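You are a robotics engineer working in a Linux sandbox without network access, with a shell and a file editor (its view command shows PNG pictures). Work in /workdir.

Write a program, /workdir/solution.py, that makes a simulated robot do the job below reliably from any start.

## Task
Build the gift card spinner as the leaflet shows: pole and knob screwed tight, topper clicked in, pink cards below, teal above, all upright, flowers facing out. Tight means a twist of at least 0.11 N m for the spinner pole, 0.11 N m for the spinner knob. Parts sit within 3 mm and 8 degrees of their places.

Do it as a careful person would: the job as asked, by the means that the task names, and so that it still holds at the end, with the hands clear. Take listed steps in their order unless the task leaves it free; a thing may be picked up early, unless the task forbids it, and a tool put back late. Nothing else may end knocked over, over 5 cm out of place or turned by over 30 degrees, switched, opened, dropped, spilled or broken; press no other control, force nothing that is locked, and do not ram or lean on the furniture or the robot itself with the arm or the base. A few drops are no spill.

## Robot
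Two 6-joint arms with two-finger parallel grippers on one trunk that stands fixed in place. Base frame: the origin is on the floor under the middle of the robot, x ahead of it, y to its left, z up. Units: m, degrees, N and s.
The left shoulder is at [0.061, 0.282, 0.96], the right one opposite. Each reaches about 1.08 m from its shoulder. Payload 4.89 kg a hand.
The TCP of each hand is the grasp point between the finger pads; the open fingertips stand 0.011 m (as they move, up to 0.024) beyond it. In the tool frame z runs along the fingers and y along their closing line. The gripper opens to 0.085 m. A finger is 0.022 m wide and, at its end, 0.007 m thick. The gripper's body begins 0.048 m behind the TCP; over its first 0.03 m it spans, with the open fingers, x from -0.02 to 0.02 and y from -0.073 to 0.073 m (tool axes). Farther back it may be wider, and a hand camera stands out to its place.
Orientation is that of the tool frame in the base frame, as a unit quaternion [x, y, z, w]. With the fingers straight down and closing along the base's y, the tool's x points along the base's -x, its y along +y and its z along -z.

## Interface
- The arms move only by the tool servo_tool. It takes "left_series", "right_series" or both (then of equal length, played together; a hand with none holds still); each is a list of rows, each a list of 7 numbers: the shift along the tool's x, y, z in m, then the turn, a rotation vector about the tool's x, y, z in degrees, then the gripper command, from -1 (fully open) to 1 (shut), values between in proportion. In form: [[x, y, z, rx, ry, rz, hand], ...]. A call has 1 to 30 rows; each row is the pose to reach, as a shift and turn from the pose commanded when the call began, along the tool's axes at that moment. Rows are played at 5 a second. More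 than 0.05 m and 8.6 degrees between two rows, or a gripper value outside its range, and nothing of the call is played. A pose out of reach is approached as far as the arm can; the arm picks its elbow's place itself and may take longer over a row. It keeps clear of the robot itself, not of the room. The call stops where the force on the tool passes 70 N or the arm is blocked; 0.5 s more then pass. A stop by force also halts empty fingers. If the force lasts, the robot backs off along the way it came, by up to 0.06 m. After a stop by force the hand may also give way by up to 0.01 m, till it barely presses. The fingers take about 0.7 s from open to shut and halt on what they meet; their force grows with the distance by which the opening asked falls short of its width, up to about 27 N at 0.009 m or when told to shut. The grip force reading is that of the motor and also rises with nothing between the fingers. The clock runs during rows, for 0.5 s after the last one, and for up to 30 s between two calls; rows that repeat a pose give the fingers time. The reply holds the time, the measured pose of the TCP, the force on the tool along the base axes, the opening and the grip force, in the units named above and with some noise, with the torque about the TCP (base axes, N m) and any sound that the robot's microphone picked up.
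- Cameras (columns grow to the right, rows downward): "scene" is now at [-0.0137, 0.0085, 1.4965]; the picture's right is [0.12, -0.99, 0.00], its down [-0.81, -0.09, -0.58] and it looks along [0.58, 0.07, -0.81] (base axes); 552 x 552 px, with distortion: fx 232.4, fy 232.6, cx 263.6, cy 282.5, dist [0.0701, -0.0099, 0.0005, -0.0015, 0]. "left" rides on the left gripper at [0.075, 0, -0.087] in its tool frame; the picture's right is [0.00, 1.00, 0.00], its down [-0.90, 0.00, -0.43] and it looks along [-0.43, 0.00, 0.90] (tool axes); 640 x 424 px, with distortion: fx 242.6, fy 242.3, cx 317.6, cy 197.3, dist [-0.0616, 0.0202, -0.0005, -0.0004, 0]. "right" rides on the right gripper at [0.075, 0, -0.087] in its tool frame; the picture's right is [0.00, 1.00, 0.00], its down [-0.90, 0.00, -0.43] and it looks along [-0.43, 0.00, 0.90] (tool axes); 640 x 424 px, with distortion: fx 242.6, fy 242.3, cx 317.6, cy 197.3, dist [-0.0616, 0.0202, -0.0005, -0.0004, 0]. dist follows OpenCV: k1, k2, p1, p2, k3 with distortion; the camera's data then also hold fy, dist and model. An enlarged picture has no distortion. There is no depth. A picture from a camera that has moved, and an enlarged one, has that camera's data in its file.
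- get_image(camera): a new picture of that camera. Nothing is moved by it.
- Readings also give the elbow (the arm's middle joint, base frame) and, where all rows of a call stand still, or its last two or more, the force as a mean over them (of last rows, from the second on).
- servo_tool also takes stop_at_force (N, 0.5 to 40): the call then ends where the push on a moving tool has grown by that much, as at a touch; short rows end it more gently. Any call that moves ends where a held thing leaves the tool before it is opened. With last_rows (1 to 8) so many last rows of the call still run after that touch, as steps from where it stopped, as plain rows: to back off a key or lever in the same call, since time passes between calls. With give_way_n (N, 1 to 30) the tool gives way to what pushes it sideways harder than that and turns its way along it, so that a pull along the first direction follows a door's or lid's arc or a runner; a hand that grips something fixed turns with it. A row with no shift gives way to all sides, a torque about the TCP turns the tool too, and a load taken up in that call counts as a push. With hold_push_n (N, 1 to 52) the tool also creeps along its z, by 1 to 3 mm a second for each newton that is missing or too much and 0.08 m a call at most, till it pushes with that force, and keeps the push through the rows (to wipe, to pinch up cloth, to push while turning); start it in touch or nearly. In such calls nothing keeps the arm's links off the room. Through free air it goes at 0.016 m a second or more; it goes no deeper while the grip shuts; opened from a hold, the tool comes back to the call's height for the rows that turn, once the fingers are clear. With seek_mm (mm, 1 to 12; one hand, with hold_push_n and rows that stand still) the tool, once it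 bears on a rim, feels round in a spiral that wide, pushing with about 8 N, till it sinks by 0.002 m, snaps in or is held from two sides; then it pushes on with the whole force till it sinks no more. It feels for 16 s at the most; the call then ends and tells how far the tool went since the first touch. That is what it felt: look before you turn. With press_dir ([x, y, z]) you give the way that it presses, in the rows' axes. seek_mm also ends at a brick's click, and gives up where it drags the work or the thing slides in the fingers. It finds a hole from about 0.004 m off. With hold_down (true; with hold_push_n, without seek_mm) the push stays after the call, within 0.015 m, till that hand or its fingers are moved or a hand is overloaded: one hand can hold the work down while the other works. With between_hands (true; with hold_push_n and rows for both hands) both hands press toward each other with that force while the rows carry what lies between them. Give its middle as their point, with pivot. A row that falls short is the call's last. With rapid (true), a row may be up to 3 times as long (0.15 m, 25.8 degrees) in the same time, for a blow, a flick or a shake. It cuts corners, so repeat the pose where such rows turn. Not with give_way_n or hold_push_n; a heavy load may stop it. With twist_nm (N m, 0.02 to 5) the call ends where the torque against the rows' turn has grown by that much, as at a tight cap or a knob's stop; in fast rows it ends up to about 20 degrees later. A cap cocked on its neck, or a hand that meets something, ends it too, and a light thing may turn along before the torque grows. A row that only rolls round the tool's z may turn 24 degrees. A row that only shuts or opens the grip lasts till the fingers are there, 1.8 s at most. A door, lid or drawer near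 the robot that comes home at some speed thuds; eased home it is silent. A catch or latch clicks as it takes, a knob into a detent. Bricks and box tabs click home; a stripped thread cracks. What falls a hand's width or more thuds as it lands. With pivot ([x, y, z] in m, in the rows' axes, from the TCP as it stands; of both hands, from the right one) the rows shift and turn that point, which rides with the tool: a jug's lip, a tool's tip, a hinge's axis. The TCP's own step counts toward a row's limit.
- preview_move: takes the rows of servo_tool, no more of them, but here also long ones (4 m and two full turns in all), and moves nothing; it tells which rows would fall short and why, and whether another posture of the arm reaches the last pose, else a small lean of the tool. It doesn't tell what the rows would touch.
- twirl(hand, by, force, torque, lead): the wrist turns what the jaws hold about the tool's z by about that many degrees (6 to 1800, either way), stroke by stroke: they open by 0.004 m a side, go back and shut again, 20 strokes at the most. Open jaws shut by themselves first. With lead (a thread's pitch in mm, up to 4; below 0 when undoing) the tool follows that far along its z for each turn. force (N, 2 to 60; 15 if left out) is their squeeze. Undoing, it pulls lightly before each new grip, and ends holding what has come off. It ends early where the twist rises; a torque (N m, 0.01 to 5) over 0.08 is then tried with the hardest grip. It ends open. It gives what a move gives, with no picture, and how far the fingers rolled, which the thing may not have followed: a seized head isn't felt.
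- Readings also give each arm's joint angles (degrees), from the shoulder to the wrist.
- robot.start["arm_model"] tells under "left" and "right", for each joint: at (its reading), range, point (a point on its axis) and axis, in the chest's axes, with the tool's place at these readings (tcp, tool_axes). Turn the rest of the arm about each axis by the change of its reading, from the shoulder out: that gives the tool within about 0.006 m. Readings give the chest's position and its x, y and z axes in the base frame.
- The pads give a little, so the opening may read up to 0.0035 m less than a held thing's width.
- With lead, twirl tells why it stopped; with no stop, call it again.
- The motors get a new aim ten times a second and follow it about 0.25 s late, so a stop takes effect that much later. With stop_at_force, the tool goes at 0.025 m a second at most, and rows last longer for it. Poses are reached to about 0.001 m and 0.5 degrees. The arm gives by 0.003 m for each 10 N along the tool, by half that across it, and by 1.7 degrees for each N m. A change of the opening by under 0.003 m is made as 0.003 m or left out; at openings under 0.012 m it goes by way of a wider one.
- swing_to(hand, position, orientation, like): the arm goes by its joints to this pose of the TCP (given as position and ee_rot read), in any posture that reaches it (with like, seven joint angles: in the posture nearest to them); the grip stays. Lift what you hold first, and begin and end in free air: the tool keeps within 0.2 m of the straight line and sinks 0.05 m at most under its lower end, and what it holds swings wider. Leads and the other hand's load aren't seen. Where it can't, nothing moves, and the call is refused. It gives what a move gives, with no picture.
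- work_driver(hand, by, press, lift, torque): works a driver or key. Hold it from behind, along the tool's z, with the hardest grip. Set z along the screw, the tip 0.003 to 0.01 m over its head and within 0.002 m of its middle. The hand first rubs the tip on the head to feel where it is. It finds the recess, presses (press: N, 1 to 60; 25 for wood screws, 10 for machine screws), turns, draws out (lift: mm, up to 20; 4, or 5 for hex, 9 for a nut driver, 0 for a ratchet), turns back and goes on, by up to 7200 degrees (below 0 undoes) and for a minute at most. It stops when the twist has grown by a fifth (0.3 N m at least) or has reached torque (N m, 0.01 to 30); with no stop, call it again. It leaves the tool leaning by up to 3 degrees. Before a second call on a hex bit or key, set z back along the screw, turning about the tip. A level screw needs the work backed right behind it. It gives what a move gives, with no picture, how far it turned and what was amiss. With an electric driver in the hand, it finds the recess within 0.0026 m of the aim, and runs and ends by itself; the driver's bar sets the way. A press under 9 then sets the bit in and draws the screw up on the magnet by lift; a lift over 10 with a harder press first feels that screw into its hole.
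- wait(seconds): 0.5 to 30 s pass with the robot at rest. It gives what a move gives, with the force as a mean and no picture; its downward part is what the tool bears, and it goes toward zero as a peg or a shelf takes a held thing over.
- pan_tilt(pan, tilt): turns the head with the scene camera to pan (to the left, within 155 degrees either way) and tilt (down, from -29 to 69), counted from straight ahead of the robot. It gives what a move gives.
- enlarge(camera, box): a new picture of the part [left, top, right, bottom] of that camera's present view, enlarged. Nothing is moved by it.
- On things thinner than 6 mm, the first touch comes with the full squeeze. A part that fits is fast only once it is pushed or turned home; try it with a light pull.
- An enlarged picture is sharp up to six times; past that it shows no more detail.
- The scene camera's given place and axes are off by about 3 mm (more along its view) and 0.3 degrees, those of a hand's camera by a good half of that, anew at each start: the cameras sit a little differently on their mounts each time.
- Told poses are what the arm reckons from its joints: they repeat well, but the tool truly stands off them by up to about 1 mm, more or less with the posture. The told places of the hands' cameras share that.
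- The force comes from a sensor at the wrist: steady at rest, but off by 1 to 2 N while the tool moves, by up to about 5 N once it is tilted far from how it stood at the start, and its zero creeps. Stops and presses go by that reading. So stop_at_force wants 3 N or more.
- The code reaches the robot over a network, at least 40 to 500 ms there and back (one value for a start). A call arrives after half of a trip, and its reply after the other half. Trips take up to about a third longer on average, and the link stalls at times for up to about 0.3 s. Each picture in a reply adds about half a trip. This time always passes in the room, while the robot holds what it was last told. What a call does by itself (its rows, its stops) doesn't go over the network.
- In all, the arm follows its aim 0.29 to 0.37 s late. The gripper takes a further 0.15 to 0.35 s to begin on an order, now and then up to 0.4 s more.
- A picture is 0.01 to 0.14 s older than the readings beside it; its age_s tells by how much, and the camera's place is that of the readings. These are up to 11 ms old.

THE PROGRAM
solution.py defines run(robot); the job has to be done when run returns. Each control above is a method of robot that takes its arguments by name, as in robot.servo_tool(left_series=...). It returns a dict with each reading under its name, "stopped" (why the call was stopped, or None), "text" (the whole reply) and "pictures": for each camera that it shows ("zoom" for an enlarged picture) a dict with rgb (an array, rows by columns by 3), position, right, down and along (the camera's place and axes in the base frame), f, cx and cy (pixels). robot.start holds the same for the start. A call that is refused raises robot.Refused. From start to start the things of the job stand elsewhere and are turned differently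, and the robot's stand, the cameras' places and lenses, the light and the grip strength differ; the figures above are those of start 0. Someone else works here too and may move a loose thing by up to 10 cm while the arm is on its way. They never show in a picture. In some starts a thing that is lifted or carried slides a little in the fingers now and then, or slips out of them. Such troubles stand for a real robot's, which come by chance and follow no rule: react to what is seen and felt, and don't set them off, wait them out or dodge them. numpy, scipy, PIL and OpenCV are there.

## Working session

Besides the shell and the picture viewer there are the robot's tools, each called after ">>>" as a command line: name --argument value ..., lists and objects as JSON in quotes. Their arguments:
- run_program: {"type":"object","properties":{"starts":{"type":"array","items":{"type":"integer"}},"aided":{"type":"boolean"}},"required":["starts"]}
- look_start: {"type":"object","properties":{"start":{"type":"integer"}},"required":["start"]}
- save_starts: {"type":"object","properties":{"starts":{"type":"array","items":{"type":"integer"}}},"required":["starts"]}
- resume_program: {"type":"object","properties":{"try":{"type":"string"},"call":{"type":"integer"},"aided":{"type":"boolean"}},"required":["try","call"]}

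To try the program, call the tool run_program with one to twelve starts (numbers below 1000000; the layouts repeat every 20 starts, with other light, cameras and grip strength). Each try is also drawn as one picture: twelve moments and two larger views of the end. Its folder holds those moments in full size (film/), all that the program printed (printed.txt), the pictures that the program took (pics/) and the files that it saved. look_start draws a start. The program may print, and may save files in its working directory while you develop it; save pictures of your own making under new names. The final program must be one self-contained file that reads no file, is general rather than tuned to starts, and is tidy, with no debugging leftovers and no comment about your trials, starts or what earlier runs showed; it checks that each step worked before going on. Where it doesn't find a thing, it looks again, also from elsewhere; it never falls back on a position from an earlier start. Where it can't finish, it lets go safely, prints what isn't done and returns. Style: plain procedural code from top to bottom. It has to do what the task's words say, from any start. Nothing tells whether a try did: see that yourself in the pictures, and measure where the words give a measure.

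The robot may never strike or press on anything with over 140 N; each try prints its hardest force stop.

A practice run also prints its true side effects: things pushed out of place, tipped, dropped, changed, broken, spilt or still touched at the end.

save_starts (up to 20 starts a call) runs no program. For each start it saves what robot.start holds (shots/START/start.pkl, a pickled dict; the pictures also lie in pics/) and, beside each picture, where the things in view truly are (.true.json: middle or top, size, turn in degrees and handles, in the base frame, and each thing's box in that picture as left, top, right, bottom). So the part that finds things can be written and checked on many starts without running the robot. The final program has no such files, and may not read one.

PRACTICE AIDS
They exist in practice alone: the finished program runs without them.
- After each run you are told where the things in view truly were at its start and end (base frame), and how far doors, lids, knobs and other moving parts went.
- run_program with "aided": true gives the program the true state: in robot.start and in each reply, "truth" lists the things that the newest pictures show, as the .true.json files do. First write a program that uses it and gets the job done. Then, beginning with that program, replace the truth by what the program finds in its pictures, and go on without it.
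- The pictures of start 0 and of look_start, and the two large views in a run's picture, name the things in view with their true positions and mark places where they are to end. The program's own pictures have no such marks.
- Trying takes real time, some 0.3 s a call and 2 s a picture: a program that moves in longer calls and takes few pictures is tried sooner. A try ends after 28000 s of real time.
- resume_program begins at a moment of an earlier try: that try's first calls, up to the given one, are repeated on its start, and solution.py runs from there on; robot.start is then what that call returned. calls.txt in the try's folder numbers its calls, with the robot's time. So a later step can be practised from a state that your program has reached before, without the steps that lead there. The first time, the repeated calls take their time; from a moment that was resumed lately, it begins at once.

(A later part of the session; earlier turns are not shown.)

>>> run_program --starts '[60,61,62,63,64,65,66,67]' --aided true

```text
start 60: the program ran to its end; ended at 1984 s after 795 calls; force stops 0; side effects: none; picture: runs/018_start60/film.png
truly, at the start (base frame, m): spinner foot middle [0.876, 0.076, 0.777], turned -104.0 degrees; bearing ring middle [0.597, 0.159, 0.746], turned -2.0 degrees; card carousel middle [0.733, 0.273, 0.757], turned -75.0 degrees; gift card pack middle [0.652, 0.414, 0.786], turned -88.0 degrees; gift card pack middle [0.744, 0.418, 0.786], turned -88.0 degrees; gift card pack middle [0.745, -0.321, 0.786], turned -70.0 degrees; gift card pack middle [0.789, -0.305, 0.786], turned -70.0 degrees; card carousel middle [0.726, -0.115, 0.757], turned 60.0 degrees; gift card pack middle [0.698, 0.416, 0.786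], turned -88.0 degrees; gift card pack middle [0.79, 0.42, 0.786], turned -88.0 degrees; gift card pack middle [0.702, -0.337, 0.786], turned -70.0 degrees; gift card pack middle [0.832, -0.289, 0.786], turned -70.0 degrees; spinner pole middle [0.844, -0.097, 0.803], turned -129.0 degrees; spinner knob middle [0.714, 0.157, 0.754], turned -74.0 degrees; price topper middle [0.974, -0.074, 0.746], turned 99.0 degrees; slotted card holder middle [0.721, 0.417, 0.752], turned -88.0 degrees
truly, at the end (base frame, m): spinner foot middle [0.702, 0.034, 0.777], turned -104.0 degrees; bearing ring middle [0.702, 0.034, 0.762], turned -33.0 degrees; card carousel middle [0.702, 0.034, 0.785], turned -148.0 degrees; gift card pack middle [0.746, 0.063, 0.81], turned 122.0 degrees; gift card pack middle [0.674, 0.079, 0.81], turned -148.0 degrees; gift card pack middle [0.729, -0.009, 0.81], turned 32.0 degrees; gift card pack middle [0.658, 0.008, 0.81], turned -58.0 degrees; card carousel middle [0.702, 0.034, 0.9], turned 32.0 degrees; gift card pack middle [0.746, 0.063, 0.925], turned 121.0 degrees; gift card pack middle [0.673, 0.081, 0.925], turned -148.0 degrees; gift card pack middle [0.658, 0.008, 0.925], turned -58.0 degrees; gift card pack middle [0.702, -0.338, 0.786], turned 110.0 degrees; spinner pole middle [0.702, 0.034, 0.866], turned -131.0 degrees; spinner knob middle [0.702, 0.034, 0.936], turned -106.0 degrees; price topper middle [0.974, -0.074, 0.746], turned 99.0 degrees
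Setback: drop
Setback: drop
Setback: the left hand was stopped: stopped in row 11 (left hand): the held thing left the tool; the commanded pose is now the measured one
Setback: the knob is not where it was
Setback: drop
Not done: teal, topper

start 61: the program ran to its end; ended at 1852 s after 702 calls; force stops 0; side effects: none; picture: runs/018_start61/film.png
truly, at the start (base frame, m): spinner foot middle [0.833, 0.112, 0.777], turned -103.0 degrees; bearing ring middle [0.551, 0.21, 0.746], turned -149.0 degrees; card carousel middle [0.684, 0.322, 0.757], turned 71.0 degrees; gift card pack middle [0.621, 0.47, 0.786], turned -73.0 degrees; gift card pack middle [0.71, 0.497, 0.786], turned -73.0 degrees; gift card pack middle [0.771, -0.241, 0.786], turned -56.0 degrees; gift card pack middle [0.809, -0.215, 0.786], turned -56.0 degrees; card carousel middle [0.647, 0.079, 0.757], turned -63.0 degrees; gift card pack middle [0.666, 0.484, 0.786], turned -73.0 degrees; gift card pack middle [0.754, 0.51, 0.786], turned -73.0 degrees; gift card pack middle [0.732, -0.266, 0.786], turned -56.0 degrees; gift card pack middle [0.847, -0.19, 0.786], turned -56.0 degrees; spinner pole middle [0.775, -0.01, 0.803], turned -64.0 degrees; spinner knob middle [0.66, 0.199, 0.754], turned -131.0 degrees; price topper middle [0.594, -0.066, 0.746], turned 69.0 degrees; slotted card holder middle [0.688, 0.49, 0.752], turned -73.0 degrees
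truly, at the end (base frame, m): spinner foot middle [0.684, 0.077, 0.777], turned -167.0 degrees; bearing ring middle [0.684, 0.077, 0.762], turned 162.0 degrees; card carousel middle [0.684, 0.078, 0.785], turned 57.0 degrees; gift card pack middle [0.712, 0.121, 0.81], turned 147.0 degrees; gift card pack middle [0.656, 0.034, 0.81], turned -33.0 degrees; gift card pack middle [0.728, 0.051, 0.81], turned 57.0 degrees; gift card pack middle [0.641, 0.106, 0.81], turned -122.0 degrees; card carousel middle [0.684, 0.078, 0.9], turned -36.0 degrees; gift card pack middle [0.653, 0.035, 0.925], turned -36.0 degrees; gift card pack middle [0.714, 0.12, 0.925], turned 144.0 degrees; gift card pack middle [0.641, 0.109, 0.925], turned -126.0 degrees; gift card pack middle [0.726, 0.047, 0.925], turned 54.0 degrees; spinner pole middle [0.684, 0.077, 0.866], turned -67.0 degrees; spinner knob middle [0.684, 0.077, 0.936], turned 145.0 degrees; price topper middle [0.684, 0.077, 0.968], turned 150.0 degrees; slotted card holder middle [0.688, 0.488, 0.752], turned -75.0 degrees
Setback: drop
Setback: the left hand was stopped: stopped in row 10 (left hand): the held thing left the tool; the commanded pose is now the measured one
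Setback: drop
Setback: drop
The spinner is built.

start 62: the program ran to its end; ended at 2240 s after 767 calls; force stops 0; side effects: none; picture: runs/018_start62/film.png
truly, at the start (base frame, m): spinner foot middle [0.764, 0.031, 0.777], turned -168.0 degrees; bearing ring middle [0.872, 0.158, 0.746], turned 128.0 degrees; card carousel middle [0.686, 0.221, 0.757], turned -56.0 degrees; gift card pack middle [0.749, 0.365, 0.786], turned -57.0 degrees; gift card pack middle [0.826, 0.415, 0.786], turned -57.0 degrees; gift card pack middle [0.723, -0.277, 0.786], turned -112.0 degrees; gift card pack middle [0.765, -0.294, 0.786], turned -112.0 degrees; card carousel middle [0.725, -0.141, 0.757], turned 179.0 degrees; gift card pack middle [0.788, 0.39, 0.786], turned -57.0 degrees; gift card pack middle [0.865, 0.44, 0.786], turned -57.0 degrees; gift card pack middle [0.68, -0.26, 0.786], turned -112.0 degrees; gift card pack middle [0.808, -0.311, 0.786], turned -112.0 degrees; spinner pole middle [0.838, -0.089, 0.803], turned -86.0 degrees; spinner knob middle [0.918, 0.098, 0.754], turned -153.0 degrees; price topper middle [0.922, -0.099, 0.746], turned 74.0 degrees; slotted card holder middle [0.744, -0.285, 0.752], turned -112.0 degrees
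truly, at the end (base frame, m): spinner foot middle [0.728, 0.015, 0.777], turned 162.0 degrees; bearing ring middle [0.728, 0.015, 0.762], turned 127.0 degrees; card carousel middle [0.728, 0.015, 0.785], turned -180.0 degrees; gift card pack middle [0.78, 0.015, 0.81], turned 91.0 degrees; gift card pack middle [0.729, 0.066, 0.81], turned -180.0 degrees; gift card pack middle [0.676, 0.015, 0.81], turned -90.0 degrees; gift card pack middle [0.728, -0.037, 0.81], turned 0.0 degrees; card carousel middle [0.728, 0.016, 0.9], turned 179.0 degrees; gift card pack middle [0.729, 0.067, 0.925], turned 179.0 degrees; gift card pack middle [0.727, -0.036, 0.925], turned -1.0 degrees; gift card pack middle [0.78, 0.014, 0.925], turned 89.0 degrees; gift card pack middle [0.676, 0.017, 0.925], turned -92.0 degrees; spinner pole middle [0.728, 0.015, 0.866], turned -83.0 degrees; spinner knob middle [0.728, 0.015, 0.936], turned 145.0 degrees; price topper middle [0.728, 0.015, 0.968], turned -1.0 degrees
Setback: drop
Setback: drop
Setback: the teal is not where it was
Setback: drop
The spinner is built.

start 63: the program ran to its end; ended at 1730 s after 592 calls; force stops 0; side effects: none; picture: runs/018_start63/film.png
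truly, at the start (base frame, m): spinner foot middle [0.873, -0.063, 0.777], turned -3.0 degrees; bearing ring middle [0.954, 0.201, 0.746], turned -4.0 degrees; card carousel middle [0.757, 0.14, 0.757], turned 113.0 degrees; gift card pack middle [0.725, 0.343, 0.786], turned -80.0 degrees; gift card pack middle [0.816, 0.359, 0.786], turned -80.0 degrees; gift card pack middle [0.755, -0.357, 0.786], turned -107.0 degrees; gift card pack middle [0.799, -0.371, 0.786], turned -107.0 degrees; card carousel middle [0.669, -0.053, 0.757], turned 146.0 degrees; gift card pack middle [0.771, 0.351, 0.786], turned -80.0 degrees; gift card pack middle [0.861, 0.367, 0.786], turned -80.0 degrees; gift card pack middle [0.711, -0.343, 0.786], turned -107.0 degrees; gift card pack middle [0.843, -0.384, 0.786], turned -107.0 degrees; spinner pole middle [0.766, -0.204, 0.803], turned -97.0 degrees; spinner knob middle [0.612, 0.363, 0.754], turned 25.0 degrees; price topper middle [0.615, -0.312, 0.746], turned 161.0 degrees; slotted card holder middle [0.793, 0.355, 0.752], turned -80.0 degrees
truly, at the end (base frame, m): spinner foot middle [0.729, -0.012, 0.777], turned -4.0 degrees; bearing ring middle [0.728, -0.012, 0.762], turned -34.0 degrees; card carousel middle [0.729, -0.012, 0.9], turned 30.0 degrees; gift card pack middle [0.773, 0.016, 0.81], turned 122.0 degrees; gift card pack middle [0.701, 0.032, 0.81], turned -149.0 degrees; gift card pack middle [0.755, -0.056, 0.81], turned 31.0 degrees; gift card pack middle [0.684, -0.038, 0.81], turned -59.0 degrees; card carousel middle [0.729, -0.012, 0.785], turned 122.0 degrees; gift card pack middle [0.774, 0.014, 0.925], turned 120.0 degrees; gift card pack middle [0.703, 0.033, 0.925], turned -150.0 degrees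; gift card pack middle [0.756, -0.057, 0.925], turned 30.0 degrees; gift card pack middle [0.684, -0.039, 0.925], turned -60.0 degrees; spinner pole middle [0.729, -0.012, 0.866], turned -64.0 degrees; spinner knob middle [0.729, -0.012, 0.936], turned 28.0 degrees; price topper middle [0.729, -0.012, 0.968], turned 119.0 degrees
Setback: drop
Setback: drop
Setback: drop
Setback: the carousel is not where it was
The spinner is built.

start 64: the program ran to its end; ended at 1533 s after 600 calls; force stops 0; side effects: none; picture: runs/018_start64/film.png
truly, at the start (base frame, m): spinner foot middle [0.785, -0.083, 0.777], turned -90.0 degrees; bearing ring middle [0.902, -0.05, 0.746], turned 156.0 degrees; card carousel middle [0.705, 0.096, 0.757], turned 3.0 degrees; gift card pack middle [0.699, 0.229, 0.786], turned -72.0 degrees; gift card pack middle [0.786, 0.258, 0.786], turned -72.0 degrees; gift card pack middle [0.849, -0.443, 0.786], turned -87.0 degrees; gift card pack middle [0.895, -0.44, 0.786], turned -87.0 degrees; card carousel middle [0.686, -0.261, 0.757], turned 107.0 degrees; gift card pack middle [0.743, 0.244, 0.786], turned -72.0 degrees; gift card pack middle [0.83, 0.273, 0.786], turned -72.0 degrees; gift card pack middle [0.803, -0.445, 0.786], turned -87.0 degrees; gift card pack middle [0.941, -0.437, 0.786], turned -87.0 degrees; spinner pole middle [0.84, -0.202, 0.803], turned -89.0 degrees; spinner knob middle [0.94, 0.231, 0.754], turned 2.0 degrees; price topper middle [0.919, -0.124, 0.746], turned -87.0 degrees; sign block middle [0.88, -0.305, 0.751], turned -90.0 degrees
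truly, at the end (base frame, m): spinner foot middle [0.702, -0.058, 0.777], turned -90.0 degrees; bearing ring middle [0.702, -0.058, 0.762], turned 98.0 degrees; card carousel middle [0.702, -0.058, 0.9], turned -63.0 degrees; gift card pack middle [0.748, -0.033, 0.81], turned 118.0 degrees; gift card pack middle [0.678, -0.012, 0.81], turned -152.0 degrees; gift card pack middle [0.657, -0.082, 0.81], turned -62.0 degrees; gift card pack middle [0.727, -0.103, 0.81], turned 28.0 degrees; card carousel middle [0.702, -0.058, 0.785], turned 118.0 degrees; gift card pack middle [0.749, -0.035, 0.925], turned 117.0 degrees; gift card pack middle [0.679, -0.011, 0.925], turned -153.0 degrees; gift card pack middle [0.726, -0.104, 0.925], turned 27.0 degrees; gift card pack middle [0.656, -0.081, 0.925], turned -63.0 degrees; spinner pole middle [0.702, -0.058, 0.866], turned -57.0 degrees; spinner knob middle [0.702, -0.058, 0.936], turned 117.0 degrees; price topper middle [0.702, -0.058, 0.968], turned -154.0 degrees
Setback: drop
Setback: drop
Setback: drop
Setback: no hand gets at the topper
The spinner is built.

start 65: the program ran to its end; ended at 1470 s after 552 calls; force stops 0; side effects: none; picture: runs/018_start65/film.png
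truly, at the start (base frame, m): spinner foot middle [0.577, -0.114, 0.777], turned -1.0 degrees; bearing ring middle [0.773, 0.211, 0.746], turned -94.0 degrees; card carousel middle [0.628, 0.101, 0.757], turned -74.0 degrees; gift card pack middle [0.57, 0.265, 0.786], turned -59.0 degrees; gift card pack middle [0.649, 0.312, 0.786], turned -59.0 degrees; gift card pack middle [0.714, -0.47, 0.786], turned -63.0 degrees; gift card pack middle [0.755, -0.449, 0.786], turned -63.0 degrees; card carousel middle [0.595, -0.299, 0.757], turned -87.0 degrees; gift card pack middle [0.61, 0.289, 0.786], turned -59.0 degrees; gift card pack middle [0.689, 0.335, 0.786], turned -59.0 degrees; gift card pack middle [0.673, -0.491, 0.786], turned -63.0 degrees; gift card pack middle [0.796, -0.428, 0.786], turned -63.0 degrees; spinner pole middle [0.692, -0.289, 0.803], turned -117.0 degrees; spinner knob middle [0.728, -0.223, 0.754], turned -13.0 degrees; price topper middle [0.835, -0.199, 0.746], turned -108.0 degrees; slotted card holder middle [0.735, -0.46, 0.752], turned -63.0 degrees
truly, at the end (base frame, m): spinner foot middle [0.577, -0.114, 0.777], turned -1.0 degrees; bearing ring middle [0.577, -0.114, 0.762], turned -125.0 degrees; card carousel middle [0.577, -0.114, 0.9], turned -61.0 degrees; gift card pack middle [0.622, -0.088, 0.81], turned 119.0 degrees; gift card pack middle [0.551, -0.069, 0.81], turned -151.0 degrees; gift card pack middle [0.532, -0.138, 0.81], turned -61.0 degrees; gift card pack middle [0.602, -0.158, 0.81], turned 29.0 degrees; card carousel middle [0.577, -0.114, 0.785], turned -61.0 degrees; gift card pack middle [0.602, -0.159, 0.925], turned 29.0 degrees; gift card pack middle [0.619, -0.089, 0.925], turned 119.0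 degrees; gift card pack middle [0.552, -0.068, 0.925], turned -151.0 degrees; gift card pack middle [0.531, -0.139, 0.925], turned -61.0 degrees; spinner pole middle [0.577, -0.114, 0.867], turned -83.0 degrees; spinner knob middle [0.577, -0.114, 0.936], turned -64.0 degrees; price topper middle [0.577, -0.114, 0.968], turned 119.0 degrees; slotted card holder middle [0.63, 0.3, 0.752], turned -59.0 degrees
Setback: drop
Setback: drop
Setback: drop
The spinner is built.

start 66: the program ran to its end; ended at 1694 s after 579 calls; force stops 0; side effects: none; picture: runs/018_start66/film.png
truly, at the start (base frame, m): spinner foot middle [0.812, 0.162, 0.777], turned -65.0 degrees; bearing ring middle [0.6, 0.1, 0.746], turned -69.0 degrees; card carousel middle [0.609, 0.245, 0.757], turned -11.0 degrees; gift card pack middle [0.718, 0.382, 0.786], turned -84.0 degrees; gift card pack middle [0.81, 0.392, 0.786], turned -84.0 degrees; gift card pack middle [0.672, -0.29, 0.786], turned -51.0 degrees; gift card pack middle [0.708, -0.261, 0.786], turned -51.0 degrees; card carousel middle [0.644, -0.021, 0.757], turned 0.0 degrees; gift card pack middle [0.764, 0.387, 0.786], turned -84.0 degrees; gift card pack middle [0.856, 0.397, 0.786], turned -84.0 degrees; gift card pack middle [0.636, -0.319, 0.786], turned -51.0 degrees; gift card pack middle [0.743, -0.232, 0.786], turned -51.0 degrees; spinner pole middle [0.827, -0.025, 0.803], turned -119.0 degrees; spinner knob middle [0.639, 0.491, 0.754], turned -157.0 degrees; price topper middle [0.901, -0.09, 0.746], turned 161.0 degrees; slotted card holder middle [0.787, 0.39, 0.752], turned -84.0 degrees
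truly, at the end (base frame, m): spinner foot middle [0.709, 0.041, 0.777], turned -107.0 degrees; bearing ring middle [0.709, 0.041, 0.762], turned -80.0 degrees; card carousel middle [0.709, 0.041, 0.785], turned -12.0 degrees; gift card pack middle [0.721, 0.092, 0.81], turned 168.0 degrees; gift card pack middle [0.658, 0.051, 0.81], turned -101.0 degrees; gift card pack middle [0.699, -0.009, 0.81], turned -12.0 degrees; gift card pack middle [0.76, 0.03, 0.81], turned 78.0 degrees; card carousel middle [0.709, 0.042, 0.9], turned -12.0 degrees; gift card pack middle [0.721, 0.093, 0.925], turned 168.0 degrees; gift card pack middle [0.659, 0.053, 0.925], turned -102.0 degrees; gift card pack middle [0.698, -0.009, 0.925], turned -12.0 degrees; gift card pack middle [0.76, 0.031, 0.925], turned 78.0 degrees; spinner pole middle [0.709, 0.041, 0.866], turned -129.0 degrees; spinner knob middle [0.709, 0.041, 0.936], turned 149.0 degrees; price topper middle [0.709, 0.041, 0.968], turned 161.0 degrees
Setback: drop
Setback: drop
Setback: drop
The spinner is built.

start 67: the program ran to its end; ended at 2983 s after 1222 calls; force stops 0; side effects: none; picture: runs/018_start67/film.png
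truly, at the start (base frame, m): spinner foot middle [0.685, -0.021, 0.777], turned -16.0 degrees; bearing ring middle [0.958, 0.168, 0.746], turned 115.0 degrees; card carousel middle [0.855, 0.154, 0.757], turned -86.0 degrees; gift card pack middle [0.576, 0.308, 0.786], turned -67.0 degrees; gift card pack middle [0.661, 0.345, 0.786], turned -67.0 degrees; gift card pack middle [0.628, -0.381, 0.786], turned -103.0 degrees; gift card pack middle [0.672, -0.391, 0.786], turned -103.0 degrees; card carousel middle [0.618, -0.202, 0.757], turned -82.0 degrees; gift card pack middle [0.619, 0.327, 0.786], turned -67.0 degrees; gift card pack middle [0.703, 0.363, 0.786], turned -67.0 degrees; gift card pack middle [0.583, -0.37, 0.786], turned -103.0 degrees; gift card pack middle [0.717, -0.402, 0.786], turned -103.0 degrees; spinner pole middle [0.719, -0.232, 0.803], turned -62.0 degrees; spinner knob middle [0.552, 0.005, 0.754], turned 46.0 degrees; price topper middle [0.805, -0.346, 0.746], turned 129.0 degrees; slotted card holder middle [0.64, 0.336, 0.752], turned -67.0 degrees
truly, at the end (base frame, m): spinner foot middle [0.685, -0.022, 0.777], turned -18.0 degrees; bearing ring middle [0.684, -0.022, 0.762], turned 82.0 degrees; card carousel middle [0.685, -0.022, 0.9], turned -155.0 degrees; gift card pack middle [0.729, 0.005, 0.81], turned 120.0 degrees; gift card pack middle [0.659, 0.023, 0.81], turned -151.0 degrees; gift card pack middle [0.64, -0.048, 0.81], turned -60.0 degrees; gift card pack middle [0.71, -0.067, 0.81], turned 29.0 degrees; card carousel middle [0.684, -0.022, 0.785], turned -60.0 degrees; gift card pack middle [0.638, -0.043, 0.925], turned -66.0 degrees; gift card pack middle [0.733, -0.001, 0.925], turned 114.0 degrees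; gift card pack middle [0.708, -0.068, 0.925], turned 25.0 degrees; gift card pack middle [0.664, 0.026, 0.925], turned -155.0 degrees; spinner pole middle [0.685, -0.022, 0.866], turned -130.0 degrees; spinner knob middle [0.685, -0.022, 0.936], turned 148.0 degrees; price topper middle [0.685, -0.022, 0.969], turned 117.0 degrees; leaflet middle [1.039, -0.156, 0.873], turned -85.0 degrees
Setback: drop
Setback: drop
Setback: drop
Setback: the topper is not seen on the spinner
Setback: not to be found: topper
Setback: the topper is not where it was
Setback: not to be found: topper
Setback: not to be found: topper
Setback: not to be found: topper
Setback: not to be found: topper
EXC RuntimeError: dev: too many troubles
```

```bash
cd /workdir; wc -l src/*.py; for s in 60 67; do echo == $s; grep -E "TROUBLE|DROP|STRAY|DRAG|CARRY" runs/018_start$s/log.txt | cut -c1-220; done
```

```text
   71 src/a_head.py
  173 src/b_models.py
   30 src/c_aview.py
  150 src/c_fit.py
  261 src/d_search.py
   95 src/d_track.py
  103 src/e_reach.py
  114 src/f_move.py
  157 src/g_survey.py
  216 src/h_plan.py
  286 src/i_handle.py
  121 src/j_job.py
 1777 total
== 60
[36 67s] CARRY foot loose left (0.8761 0.0768 0.8002 y-30.0 p10.0) -> table (0.7001 0.0341 0.8002 y-30.0 p10.0) cost 2.0
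[53 124s] CARRY ring loose left (0.5994 0.1590 0.7670 y0.0 p0.0) -> SPINNER (0.7020 0.0330 0.7830 y-30.0 p0.0) cost 4.4
[71 153s] CARRY carousel loose left (0.7344 0.2719 0.7789 y15.7 p0.0) -> SPINNER (0.7028 0.0330 0.8069 y-60.0 p0.0) cost 2.1
[81 174s] DROP carousel (0.7139 0.1176 0.8808 y-33.3 p0.1) axis [0.7028 0.033 ]
[82 176s] TROUBLE next_step drop
[120 256s]   STRAY carousel [114, 116, 118, 120] [0.72  0.132 0.768] [([0.723, 0.13, 0.783], 7, 0.44), ([0.723, 0.13, 0.783], 7, 0.44)] true {((0.723, 0.131, 0.782), 8)}
[120 256s] CARRY carousel loose left (0.7225 0.1281 0.8047 y-32.2 p0.0) -> SPINNER (0.7036 0.0358 0.8069 y-60.0 p5.3) cost 2.9
[140 311s] CARRY pole loose right (0.8454 -0.0975 0.8259 y0.0 p0.0) -> SPINNER (0.7026 0.0325 0.8889 y30.0 p0.0) cost 2.0
[153 344s] DROP pole (0.8032 -0.0596 0.9276 y8.3 p0.0) axis [0.7026 0.0325]
[154 346s] TROUBLE next_step drop
[193 435s]   STRAY pole [187, 189, 191, 193] [ 0.999 -0.03   0.824] [([1.013, -0.046, 0.813], 53, 0.0), ([1.024, -0.056, 0.83], 104, 0.0)] true set()
[193 435s] CARRY pole loose right (0.8230 -0.0792 0.8259 y30.0 p0.0) -> SPINNER (0.7045 0.0329 0.8889 y30.0 p0.0) cost 1.9
[223 604s] CARRY pink loose left (0.6525 0.4143 0.8214 y2.4 p10.0) -> SPINNER (0.7499 0.0613 0.8454 y-149.1 p10.0) cost 2.6
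[246 648s] CARRY pink loose left (0.7449 0.4193 0.8214 y2.8 p10.0) -> SPINNER (0.6737 0.0786 0.8454 y-59.3 p10.0) cost 3.2
[256 670s] TROUBLE next_step the left hand was stopped: stopped in row 11 (left hand): the held thing left the tool; the commanded pose is now the measured one
[284 720s] CARRY pink loose left (0.7114 0.2602 0.8214 y-25.5 p10.0) -> SPINNER (0.6764 0.0775 0.8454 y-58.5 p10.0) cost 2.8
[307 763s] CARRY pink loose right (0.7897 -0.3052 0.8214 y19.9 p10.0) -> SPINNER (0.6571 0.0055 0.8454 y30.5 p10.0) cost 3.1
[327 803s] CARRY pink loose right (0.7460 -0.3216 0.8214 y19.7 p10.0) -> SPINNER (0.7312 -0.0105 0.8454 y121.0 p10.0) cost 3.4
[346 834s] CARRY carousel loose right (0.7282 -0.1155 0.7789 y59.9 p0.0) -> SPINNER (0.7023 0.0353 0.9219 y31.6 p0.0) cost 2.3
[364 868s] CARRY knob loose left (0.7126 0.1714 0.7651 y106.5 p-50.0) -> table (0.7284 -0.1346 0.7729 y30.0 p40.0) cost 9.4
[387 925s] CARRY knob loose right (0.7380 -0.1290 0.7756 y-0.0 p0.0) -> SPINNER (0.7039 0.0350 0.9536 y30.0 p0.0) cost 2.3
[393 946s] TROUBLE next_step the knob is not where it was
[422 1000s] CARRY knob loose right (0.6969 -0.1567 0.7756 y0.0 p0.0) -> SPINNER (0.7051 0.0332 0.9536 y30.0 p0.0) cost 2.3
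[450 1209s] CARRY teal loose left (0.7004 0.4166 0.8215 y3.0 p0.0) -> SPINNER (0.7492 0.0586 0.9605 y-151.5 p0.0) cost 2.0
[470 1251s] CARRY teal loose left (0.7920 0.4217 0.8215 y2.5 p0.0) -> SPINNER (0.6761 0.0789 0.9605 y-61.4 p0.0) cost 2.3
[489 1287s] CARRY teal loose right (0.7041 -0.3368 0.8215 y19.7 p0.0) -> SPINNER (0.6568 0.0081 0.9605 y28.6 p0.0) cost 2.3
[509 1327s] CARRY teal loose right (0.8335 -0.2890 0.8215 y18.7 p0.0) -> SPINNER (0.7277 -0.0115 0.9605 y118.5 p0.0) cost 2.7
[519 1350s] DROP teal (0.7559 -0.0862 1.0093 y92.0 p0.1) axis [0.703  0.0339]
[520 1351s] TROUBLE next_step drop
[549 1408s] DRAG teal (0.7628 -0.0947 0.7430 x91.1 t90.0/91) 3.8 right (0.7621 -0.0648 0.7675 y90.0 p20.0) [ 0.0122 -0.0689  0.    ]
[582 1484s] DRAG teal (0.7642 -0.0943 0.7430 x91.1 t90.0/91) 3.7 right (0.7635 -0.0644 0.7675 y90.0 p20.0) [ 0.0122 -0.0689  0.    ]
[615 1559s] DRAG teal (0.7648 -0.0956 0.7430 x90.4 t90.0/90) 3.7 right (0.7646 -0.0658 0.7675 y90.0 p20.0) [-0.0122 -0.0689  0.    ]
[648 1637s] DRAG teal (0.7649 -0.0987 0.7430 x95.4 t90.0/95) 3.6 right (0.7613 -0.0607 0.7690 y90.0 p0.0) [ 0.0122 -0.0689  0.    ]
[680 1712s] DRAG teal (0.7657 -0.0982 0.7430 x92.4 t90.0/92) 3.7 right (0.7641 -0.0683 0.7675 y90.0 p20.0) [ 0.0122 -0.0689  0.    ]
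[713 1787s] DRAG teal (0.7663 -0.0998 0.7430 x92.4 t90.0/92) 3.4 right (0.7647 -0.0617 0.7690 y90.0 p0.0) [-0.0122 -0.0689  0.    ]
[746 1865s] CARRY teal loose right (0.7521 -0.0738 0.7626 y99.0 p10.0) -> table (0.7063 -0.1970 0.7626 y-60.0 p10.0) cost 23.3
[750 1893s] CARRY teal loose right (0.7500 -0.0733 0.7626 y99.0 p10.0) -> table (0.7240 -0.1603 0.7626 y-150.0 p10.0) cost 9.4
[768 1932s] CARRY teal loose right (0.7187 -0.1633 0.7635 y30.0 p40.0) -> SPINNER (0.7400 -0.0306 0.9578 y-60.0 p-50.0) cost 6.6
[773 1945s] CARRY teal loose right (0.7213 -0.1615 0.7635 y30.1 p40.0) -> table (0.7222 -0.3302 0.8188 y20.1 p-50.0) cost 9.2
[790 1975s] CARRY teal loose right (0.7029 -0.3373 0.8215 y20.1 p0.0) -> SPINNER (0.7297 -0.0129 0.9605 y120.0 p0.0) cost 2.6
== 67
[36 68s] CARRY ring loose left (0.9562 0.1670 0.7668 y0.0 p10.0) -> table (0.7000 0.2040 0.7668 y0.0 p10.0) cost 7.2
[52 122s] CARRY ring loose left (0.7020 0.2040 0.7670 y0.0 p0.0) -> SPINNER (0.6850 -0.0226 0.7830 y-30.0 p0.0) cost 4.4
[71 151s] CARRY carousel loose right (0.6185 -0.2022 0.7789 y8.2 p0.0) -> SPINNER (0.6861 -0.0218 0.8069 y30.0 p0.0) cost 2.1
[92 197s] CARRY pole loose right (0.7192 -0.2318 0.8259 y0.0 p0.0) -> SPINNER (0.6857 -0.0207 0.8889 y30.0 p0.0) cost 1.4
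[102 219s] DROP pole (0.7054 -0.1455 0.9280 y12.4 p-0.0) axis [ 0.6857 -0.0207]
[103 220s] TROUBLE next_step drop
[132 275s] CARRY pole loose right (0.6169 -0.1870 0.7668 y9.5 p40.0) -> table (0.6930 -0.2063 0.8216 y-90.0 p-50.0) cost 7.4
[149 323s] CARRY pole loose right (0.6930 -0.1920 0.8259 y0.0 p0.0) -> SPINNER (0.6856 -0.0232 0.8889 y30.0 p0.0) cost 1.4
[178 485s] CARRY pink loose left (0.5772 0.3072 0.8214 y23.9 p10.0) -> SPINNER (0.7317 0.0044 0.8454 y-151.0 p10.0) cost 2.7
[198 527s] CARRY pink loose left (0.6607 0.3451 0.8214 y23.3 p10.0) -> SPINNER (0.6581 0.0241 0.8454 y-61.1 p10.0) cost 3.2
[217 563s] CARRY pink loose right (0.6275 -0.3801 0.8214 y-13.5 p10.0) -> SPINNER (0.6396 -0.0495 0.8454 y29.6 p10.0) cost 3.1
[238 604s] CARRY pink loose right (0.6721 -0.3907 0.8214 y-13.3 p10.0) -> SPINNER (0.7122 -0.0671 0.8454 y119.9 p10.0) cost 3.1
[247 625s] DROP pink (0.7010 -0.1563 0.8950 y83.2 p10.2) axis [ 0.6857 -0.0211]
[248 626s] TROUBLE next_step drop
[277 684s] CARRY pink loose right (0.7043 -0.1629 0.8135 y-99.8 p0.0) -> SPINNER (0.7110 -0.0668 0.8455 y119.3 p0.0) cost 4.5
[282 702s] CARRY pink loose right (0.7032 -0.1656 0.8134 y80.4 p10.0) -> SPINNER (0.7116 -0.0680 0.8454 y119.3 p10.0) cost 3.0
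[300 734s] CARRY carousel loose left (0.8551 0.1530 0.7789 y3.4 p0.0) -> SPINNER (0.6835 -0.0206 0.9219 y-60.6 p0.0) cost 2.5
[321 782s] CARRY knob loose right (0.5558 0.0072 0.7667 y46.5 p10.0) -> table (0.5870 0.1174 0.7667 y60.0 p10.0) cost 23.4
[327 823s] CARRY knob loose left (0.5427 -0.0051 0.7651 y-133.6 p-50.0) -> table (0.5754 0.1196 0.7729 y-30.0 p40.0) cost 8.3
[347 877s] CARRY knob loose left (0.5850 0.1140 0.7756 y-30.0 p0.0) -> SPINNER (0.6853 -0.0227 0.9536 y-30.0 p0.0) cost 2.2
[375 1080s] CARRY teal loose left (0.6195 0.3270 0.8215 y24.3 p0.0) -> SPINNER (0.7328 -0.0008 0.9605 y-154.8 p0.0) cost 2.0
[386 1106s] DROP teal (0.6997 0.0956 1.0098 y-102.4 p-0.3) axis [ 0.686  -0.0228]
[387 1108s] TROUBLE next_step drop
[415 1161s] CARRY teal loose left (0.7041 0.3641 0.8215 y23.2 p0.0) -> SPINNER (0.7324 -0.0013 0.9605 y-154.9 p0.0) cost 2.0
[435 1206s] CARRY teal loose right (0.5841 -0.3697 0.8215 y-13.4 p0.0) -> SPINNER (0.7062 -0.0692 0.9605 y115.0 p0.0) cost 2.4
[457 1252s] CARRY teal loose right (0.7185 -0.4016 0.8215 y-13.3 p0.0) -> SPINNER (0.6621 0.0262 0.9605 y-65.0 p0.0) cost 2.4
[476 1290s] CARRY teal loose left (0.7002 0.0975 0.8134 y-100.7 p10.0) -> SPINNER (0.6371 -0.0453 0.9604 y25.4 p10.0) cost 3.2
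[498 1337s] CARRY topper loose right (0.8196 -0.3346 0.7640 y38.6 p-30.0) -> SPINNER (0.6686 -0.0298 0.9837 y24.8 p66.0) cost 13.4
[519 1380s] TROUBLE next_step the topper is not seen on the spinner
[557 1458s]   STRAY topper [551, 553, 555, 557] [ 0.909 -0.183  0.864] [([0.964, -0.194, 0.806], 93, 0.17), ([0.977, -0.214, 0.827], 137, 0.16)] true set()
[593 1543s]   STRAY topper [587, 589, 591, 593] [ 0.9   -0.066  0.952] [([0.906, -0.059, 0.919], 79, 0.16), ([0.907, -0.072, 0.94], 82, 0.15)] true set()
[629 1627s]   STRAY topper [623, 625, 627, 629] [ 0.9   -0.075  0.944] [([0.925, -0.072, 0.89], 106, 0.16), ([0.924, -0.072, 0.892], 106, 0.16)] true set()
[629 1627s] TROUBLE next_step not to be found: topper
[667 1712s]   STRAY topper [661, 663, 665, 667] [ 0.81  -0.273  0.968] [([0.794, -0.289, 0.943], 97, 0.22), ([0.798, -0.289, 0.946], 95, 0.22)] true set()
[667 1712s] CARRY topper loose right (0.7870 -0.2702 0.9450 y105.9 p-56.7) -> SPINNER (0.6796 -0.0264 0.9870 y24.3 p49.2) cost 14.8
[671 1722s] TROUBLE next_step the topper is not where it was
[710 1806s]   STRAY topper [704, 706, 708, 710] [ 0.891 -0.057  0.944] [([0.906, -0.059, 0.917], 78, 0.15), ([0.909, -0.069, 0.937], 67, 0.15)] true set()
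[746 1890s]   STRAY topper [740, 742, 744, 746] [ 0.909 -0.183  0.952] [([0.918, -0.186, 0.936], 74, 0.21), ([0.921, -0.186, 0.933], 77, 0.2)] true set()
[782 1970s]   STRAY topper [776, 778, 780, 782] [ 0.909 -0.183  0.944] [([0.929, -0.157, 0.926], 113, 0.18), ([0.931, -0.162, 0.922], 107, 0.17)] true set()
[782 1970s] TROUBLE next_step not to be found: topper
[820 2059s]   STRAY topper [814, 816, 818, 820] [ 0.891 -0.057  0.944] [([0.908, -0.073, 0.94], 77, 0.16), ([0.908, -0.048, 0.906], 84, 0.16)] true set()
[856 2143s]   STRAY topper [850, 852, 854, 856] [ 0.909 -0.183  0.952] [([0.914, -0.185, 0.938], 65, 0.18), ([0.912, -0.184, 0.941], 63, 0.17)] true set()
[892 2225s]   STRAY topper [886, 888, 890, 892] [ 0.909 -0.183  0.952] [([0.984, -0.168, 0.93], 52, 0.19), ([0.931, -0.163, 0.925], 110, 0.17)] true set()
[892 2225s] TROUBLE next_step not to be found: topper
[930 2313s]   STRAY topper [924, 926, 928, 930] [ 0.891 -0.057  0.944] [([0.923, -0.059, 0.883], 105, 0.17), ([0.908, -0.058, 0.907], 90, 0.17)] true set()
[966 2397s]   STRAY topper [960, 962, 964, 966] [ 0.9   -0.075  0.944] [([0.925, -0.072, 0.889], 105, 0.17), ([0.925, -0.072, 0.89], 106, 0.17)] true set()
[1002 2479s]   STRAY topper [996, 998, 1000, 1002] [ 0.909 -0.183  0.96 ] [([0.92, -0.188, 0.933], 75, 0.21), ([0.918, -0.186, 0.936], 75, 0.2)] true set()
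[1002 2479s] TROUBLE next_step not to be found: topper
[1040 2565s]   STRAY topper [1034, 1036, 1038, 1040] [ 0.891 -0.066  0.952] [([0.924, -0.058, 0.882], 105, 0.17), ([0.907, -0.074, 0.943], 59, 0.16)] true set()
[1076 2648s]   STRAY topper [1070, 1072, 1074, 1076] [ 0.909 -0.183  0.952] [([0.919, -0.187, 0.934], 76, 0.21), ([0.92, -0.186, 0.935], 76, 0.21)] true set()
[1112 2729s]   STRAY topper [1106, 1108, 1110, 1112] [ 0.909 -0.183  0.952] [([0.989, -0.165, 0.915], 51, 0.19), ([0.932, -0.163, 0.921], 105, 0.16)] true set()
[1112 2729s] TROUBLE next_step not to be found: topper
[1150 2817s]   STRAY topper [1144, 1146, 1148, 1150] [ 0.891 -0.057  0.944] [([0.923, -0.059, 0.883], 106, 0.17), ([0.908, -0.058, 0.908], 90, 0.16)] true set()
[1186 2901s]   STRAY topper [1180, 1182, 1184, 1186] [ 0.9   -0.075  0.944] [([0.924, -0.072, 0.891], 106, 0.17), ([0.913, -0.092, 0.921], 80, 0.15)] true set()
[1222 2982s]   STRAY topper [1216, 1218, 1220, 1222] [ 0.909 -0.183  0.952] [([0.919, -0.186, 0.934], 73, 0.21), ([0.919, -0.186, 0.935], 74, 0.21)] true set()
[1222 2982s] TROUBLE next_step not to be found: topper
    if _LOG['troubles'] > MOST_TROUBLES: raise RuntimeError('dev: too many troubles')
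```

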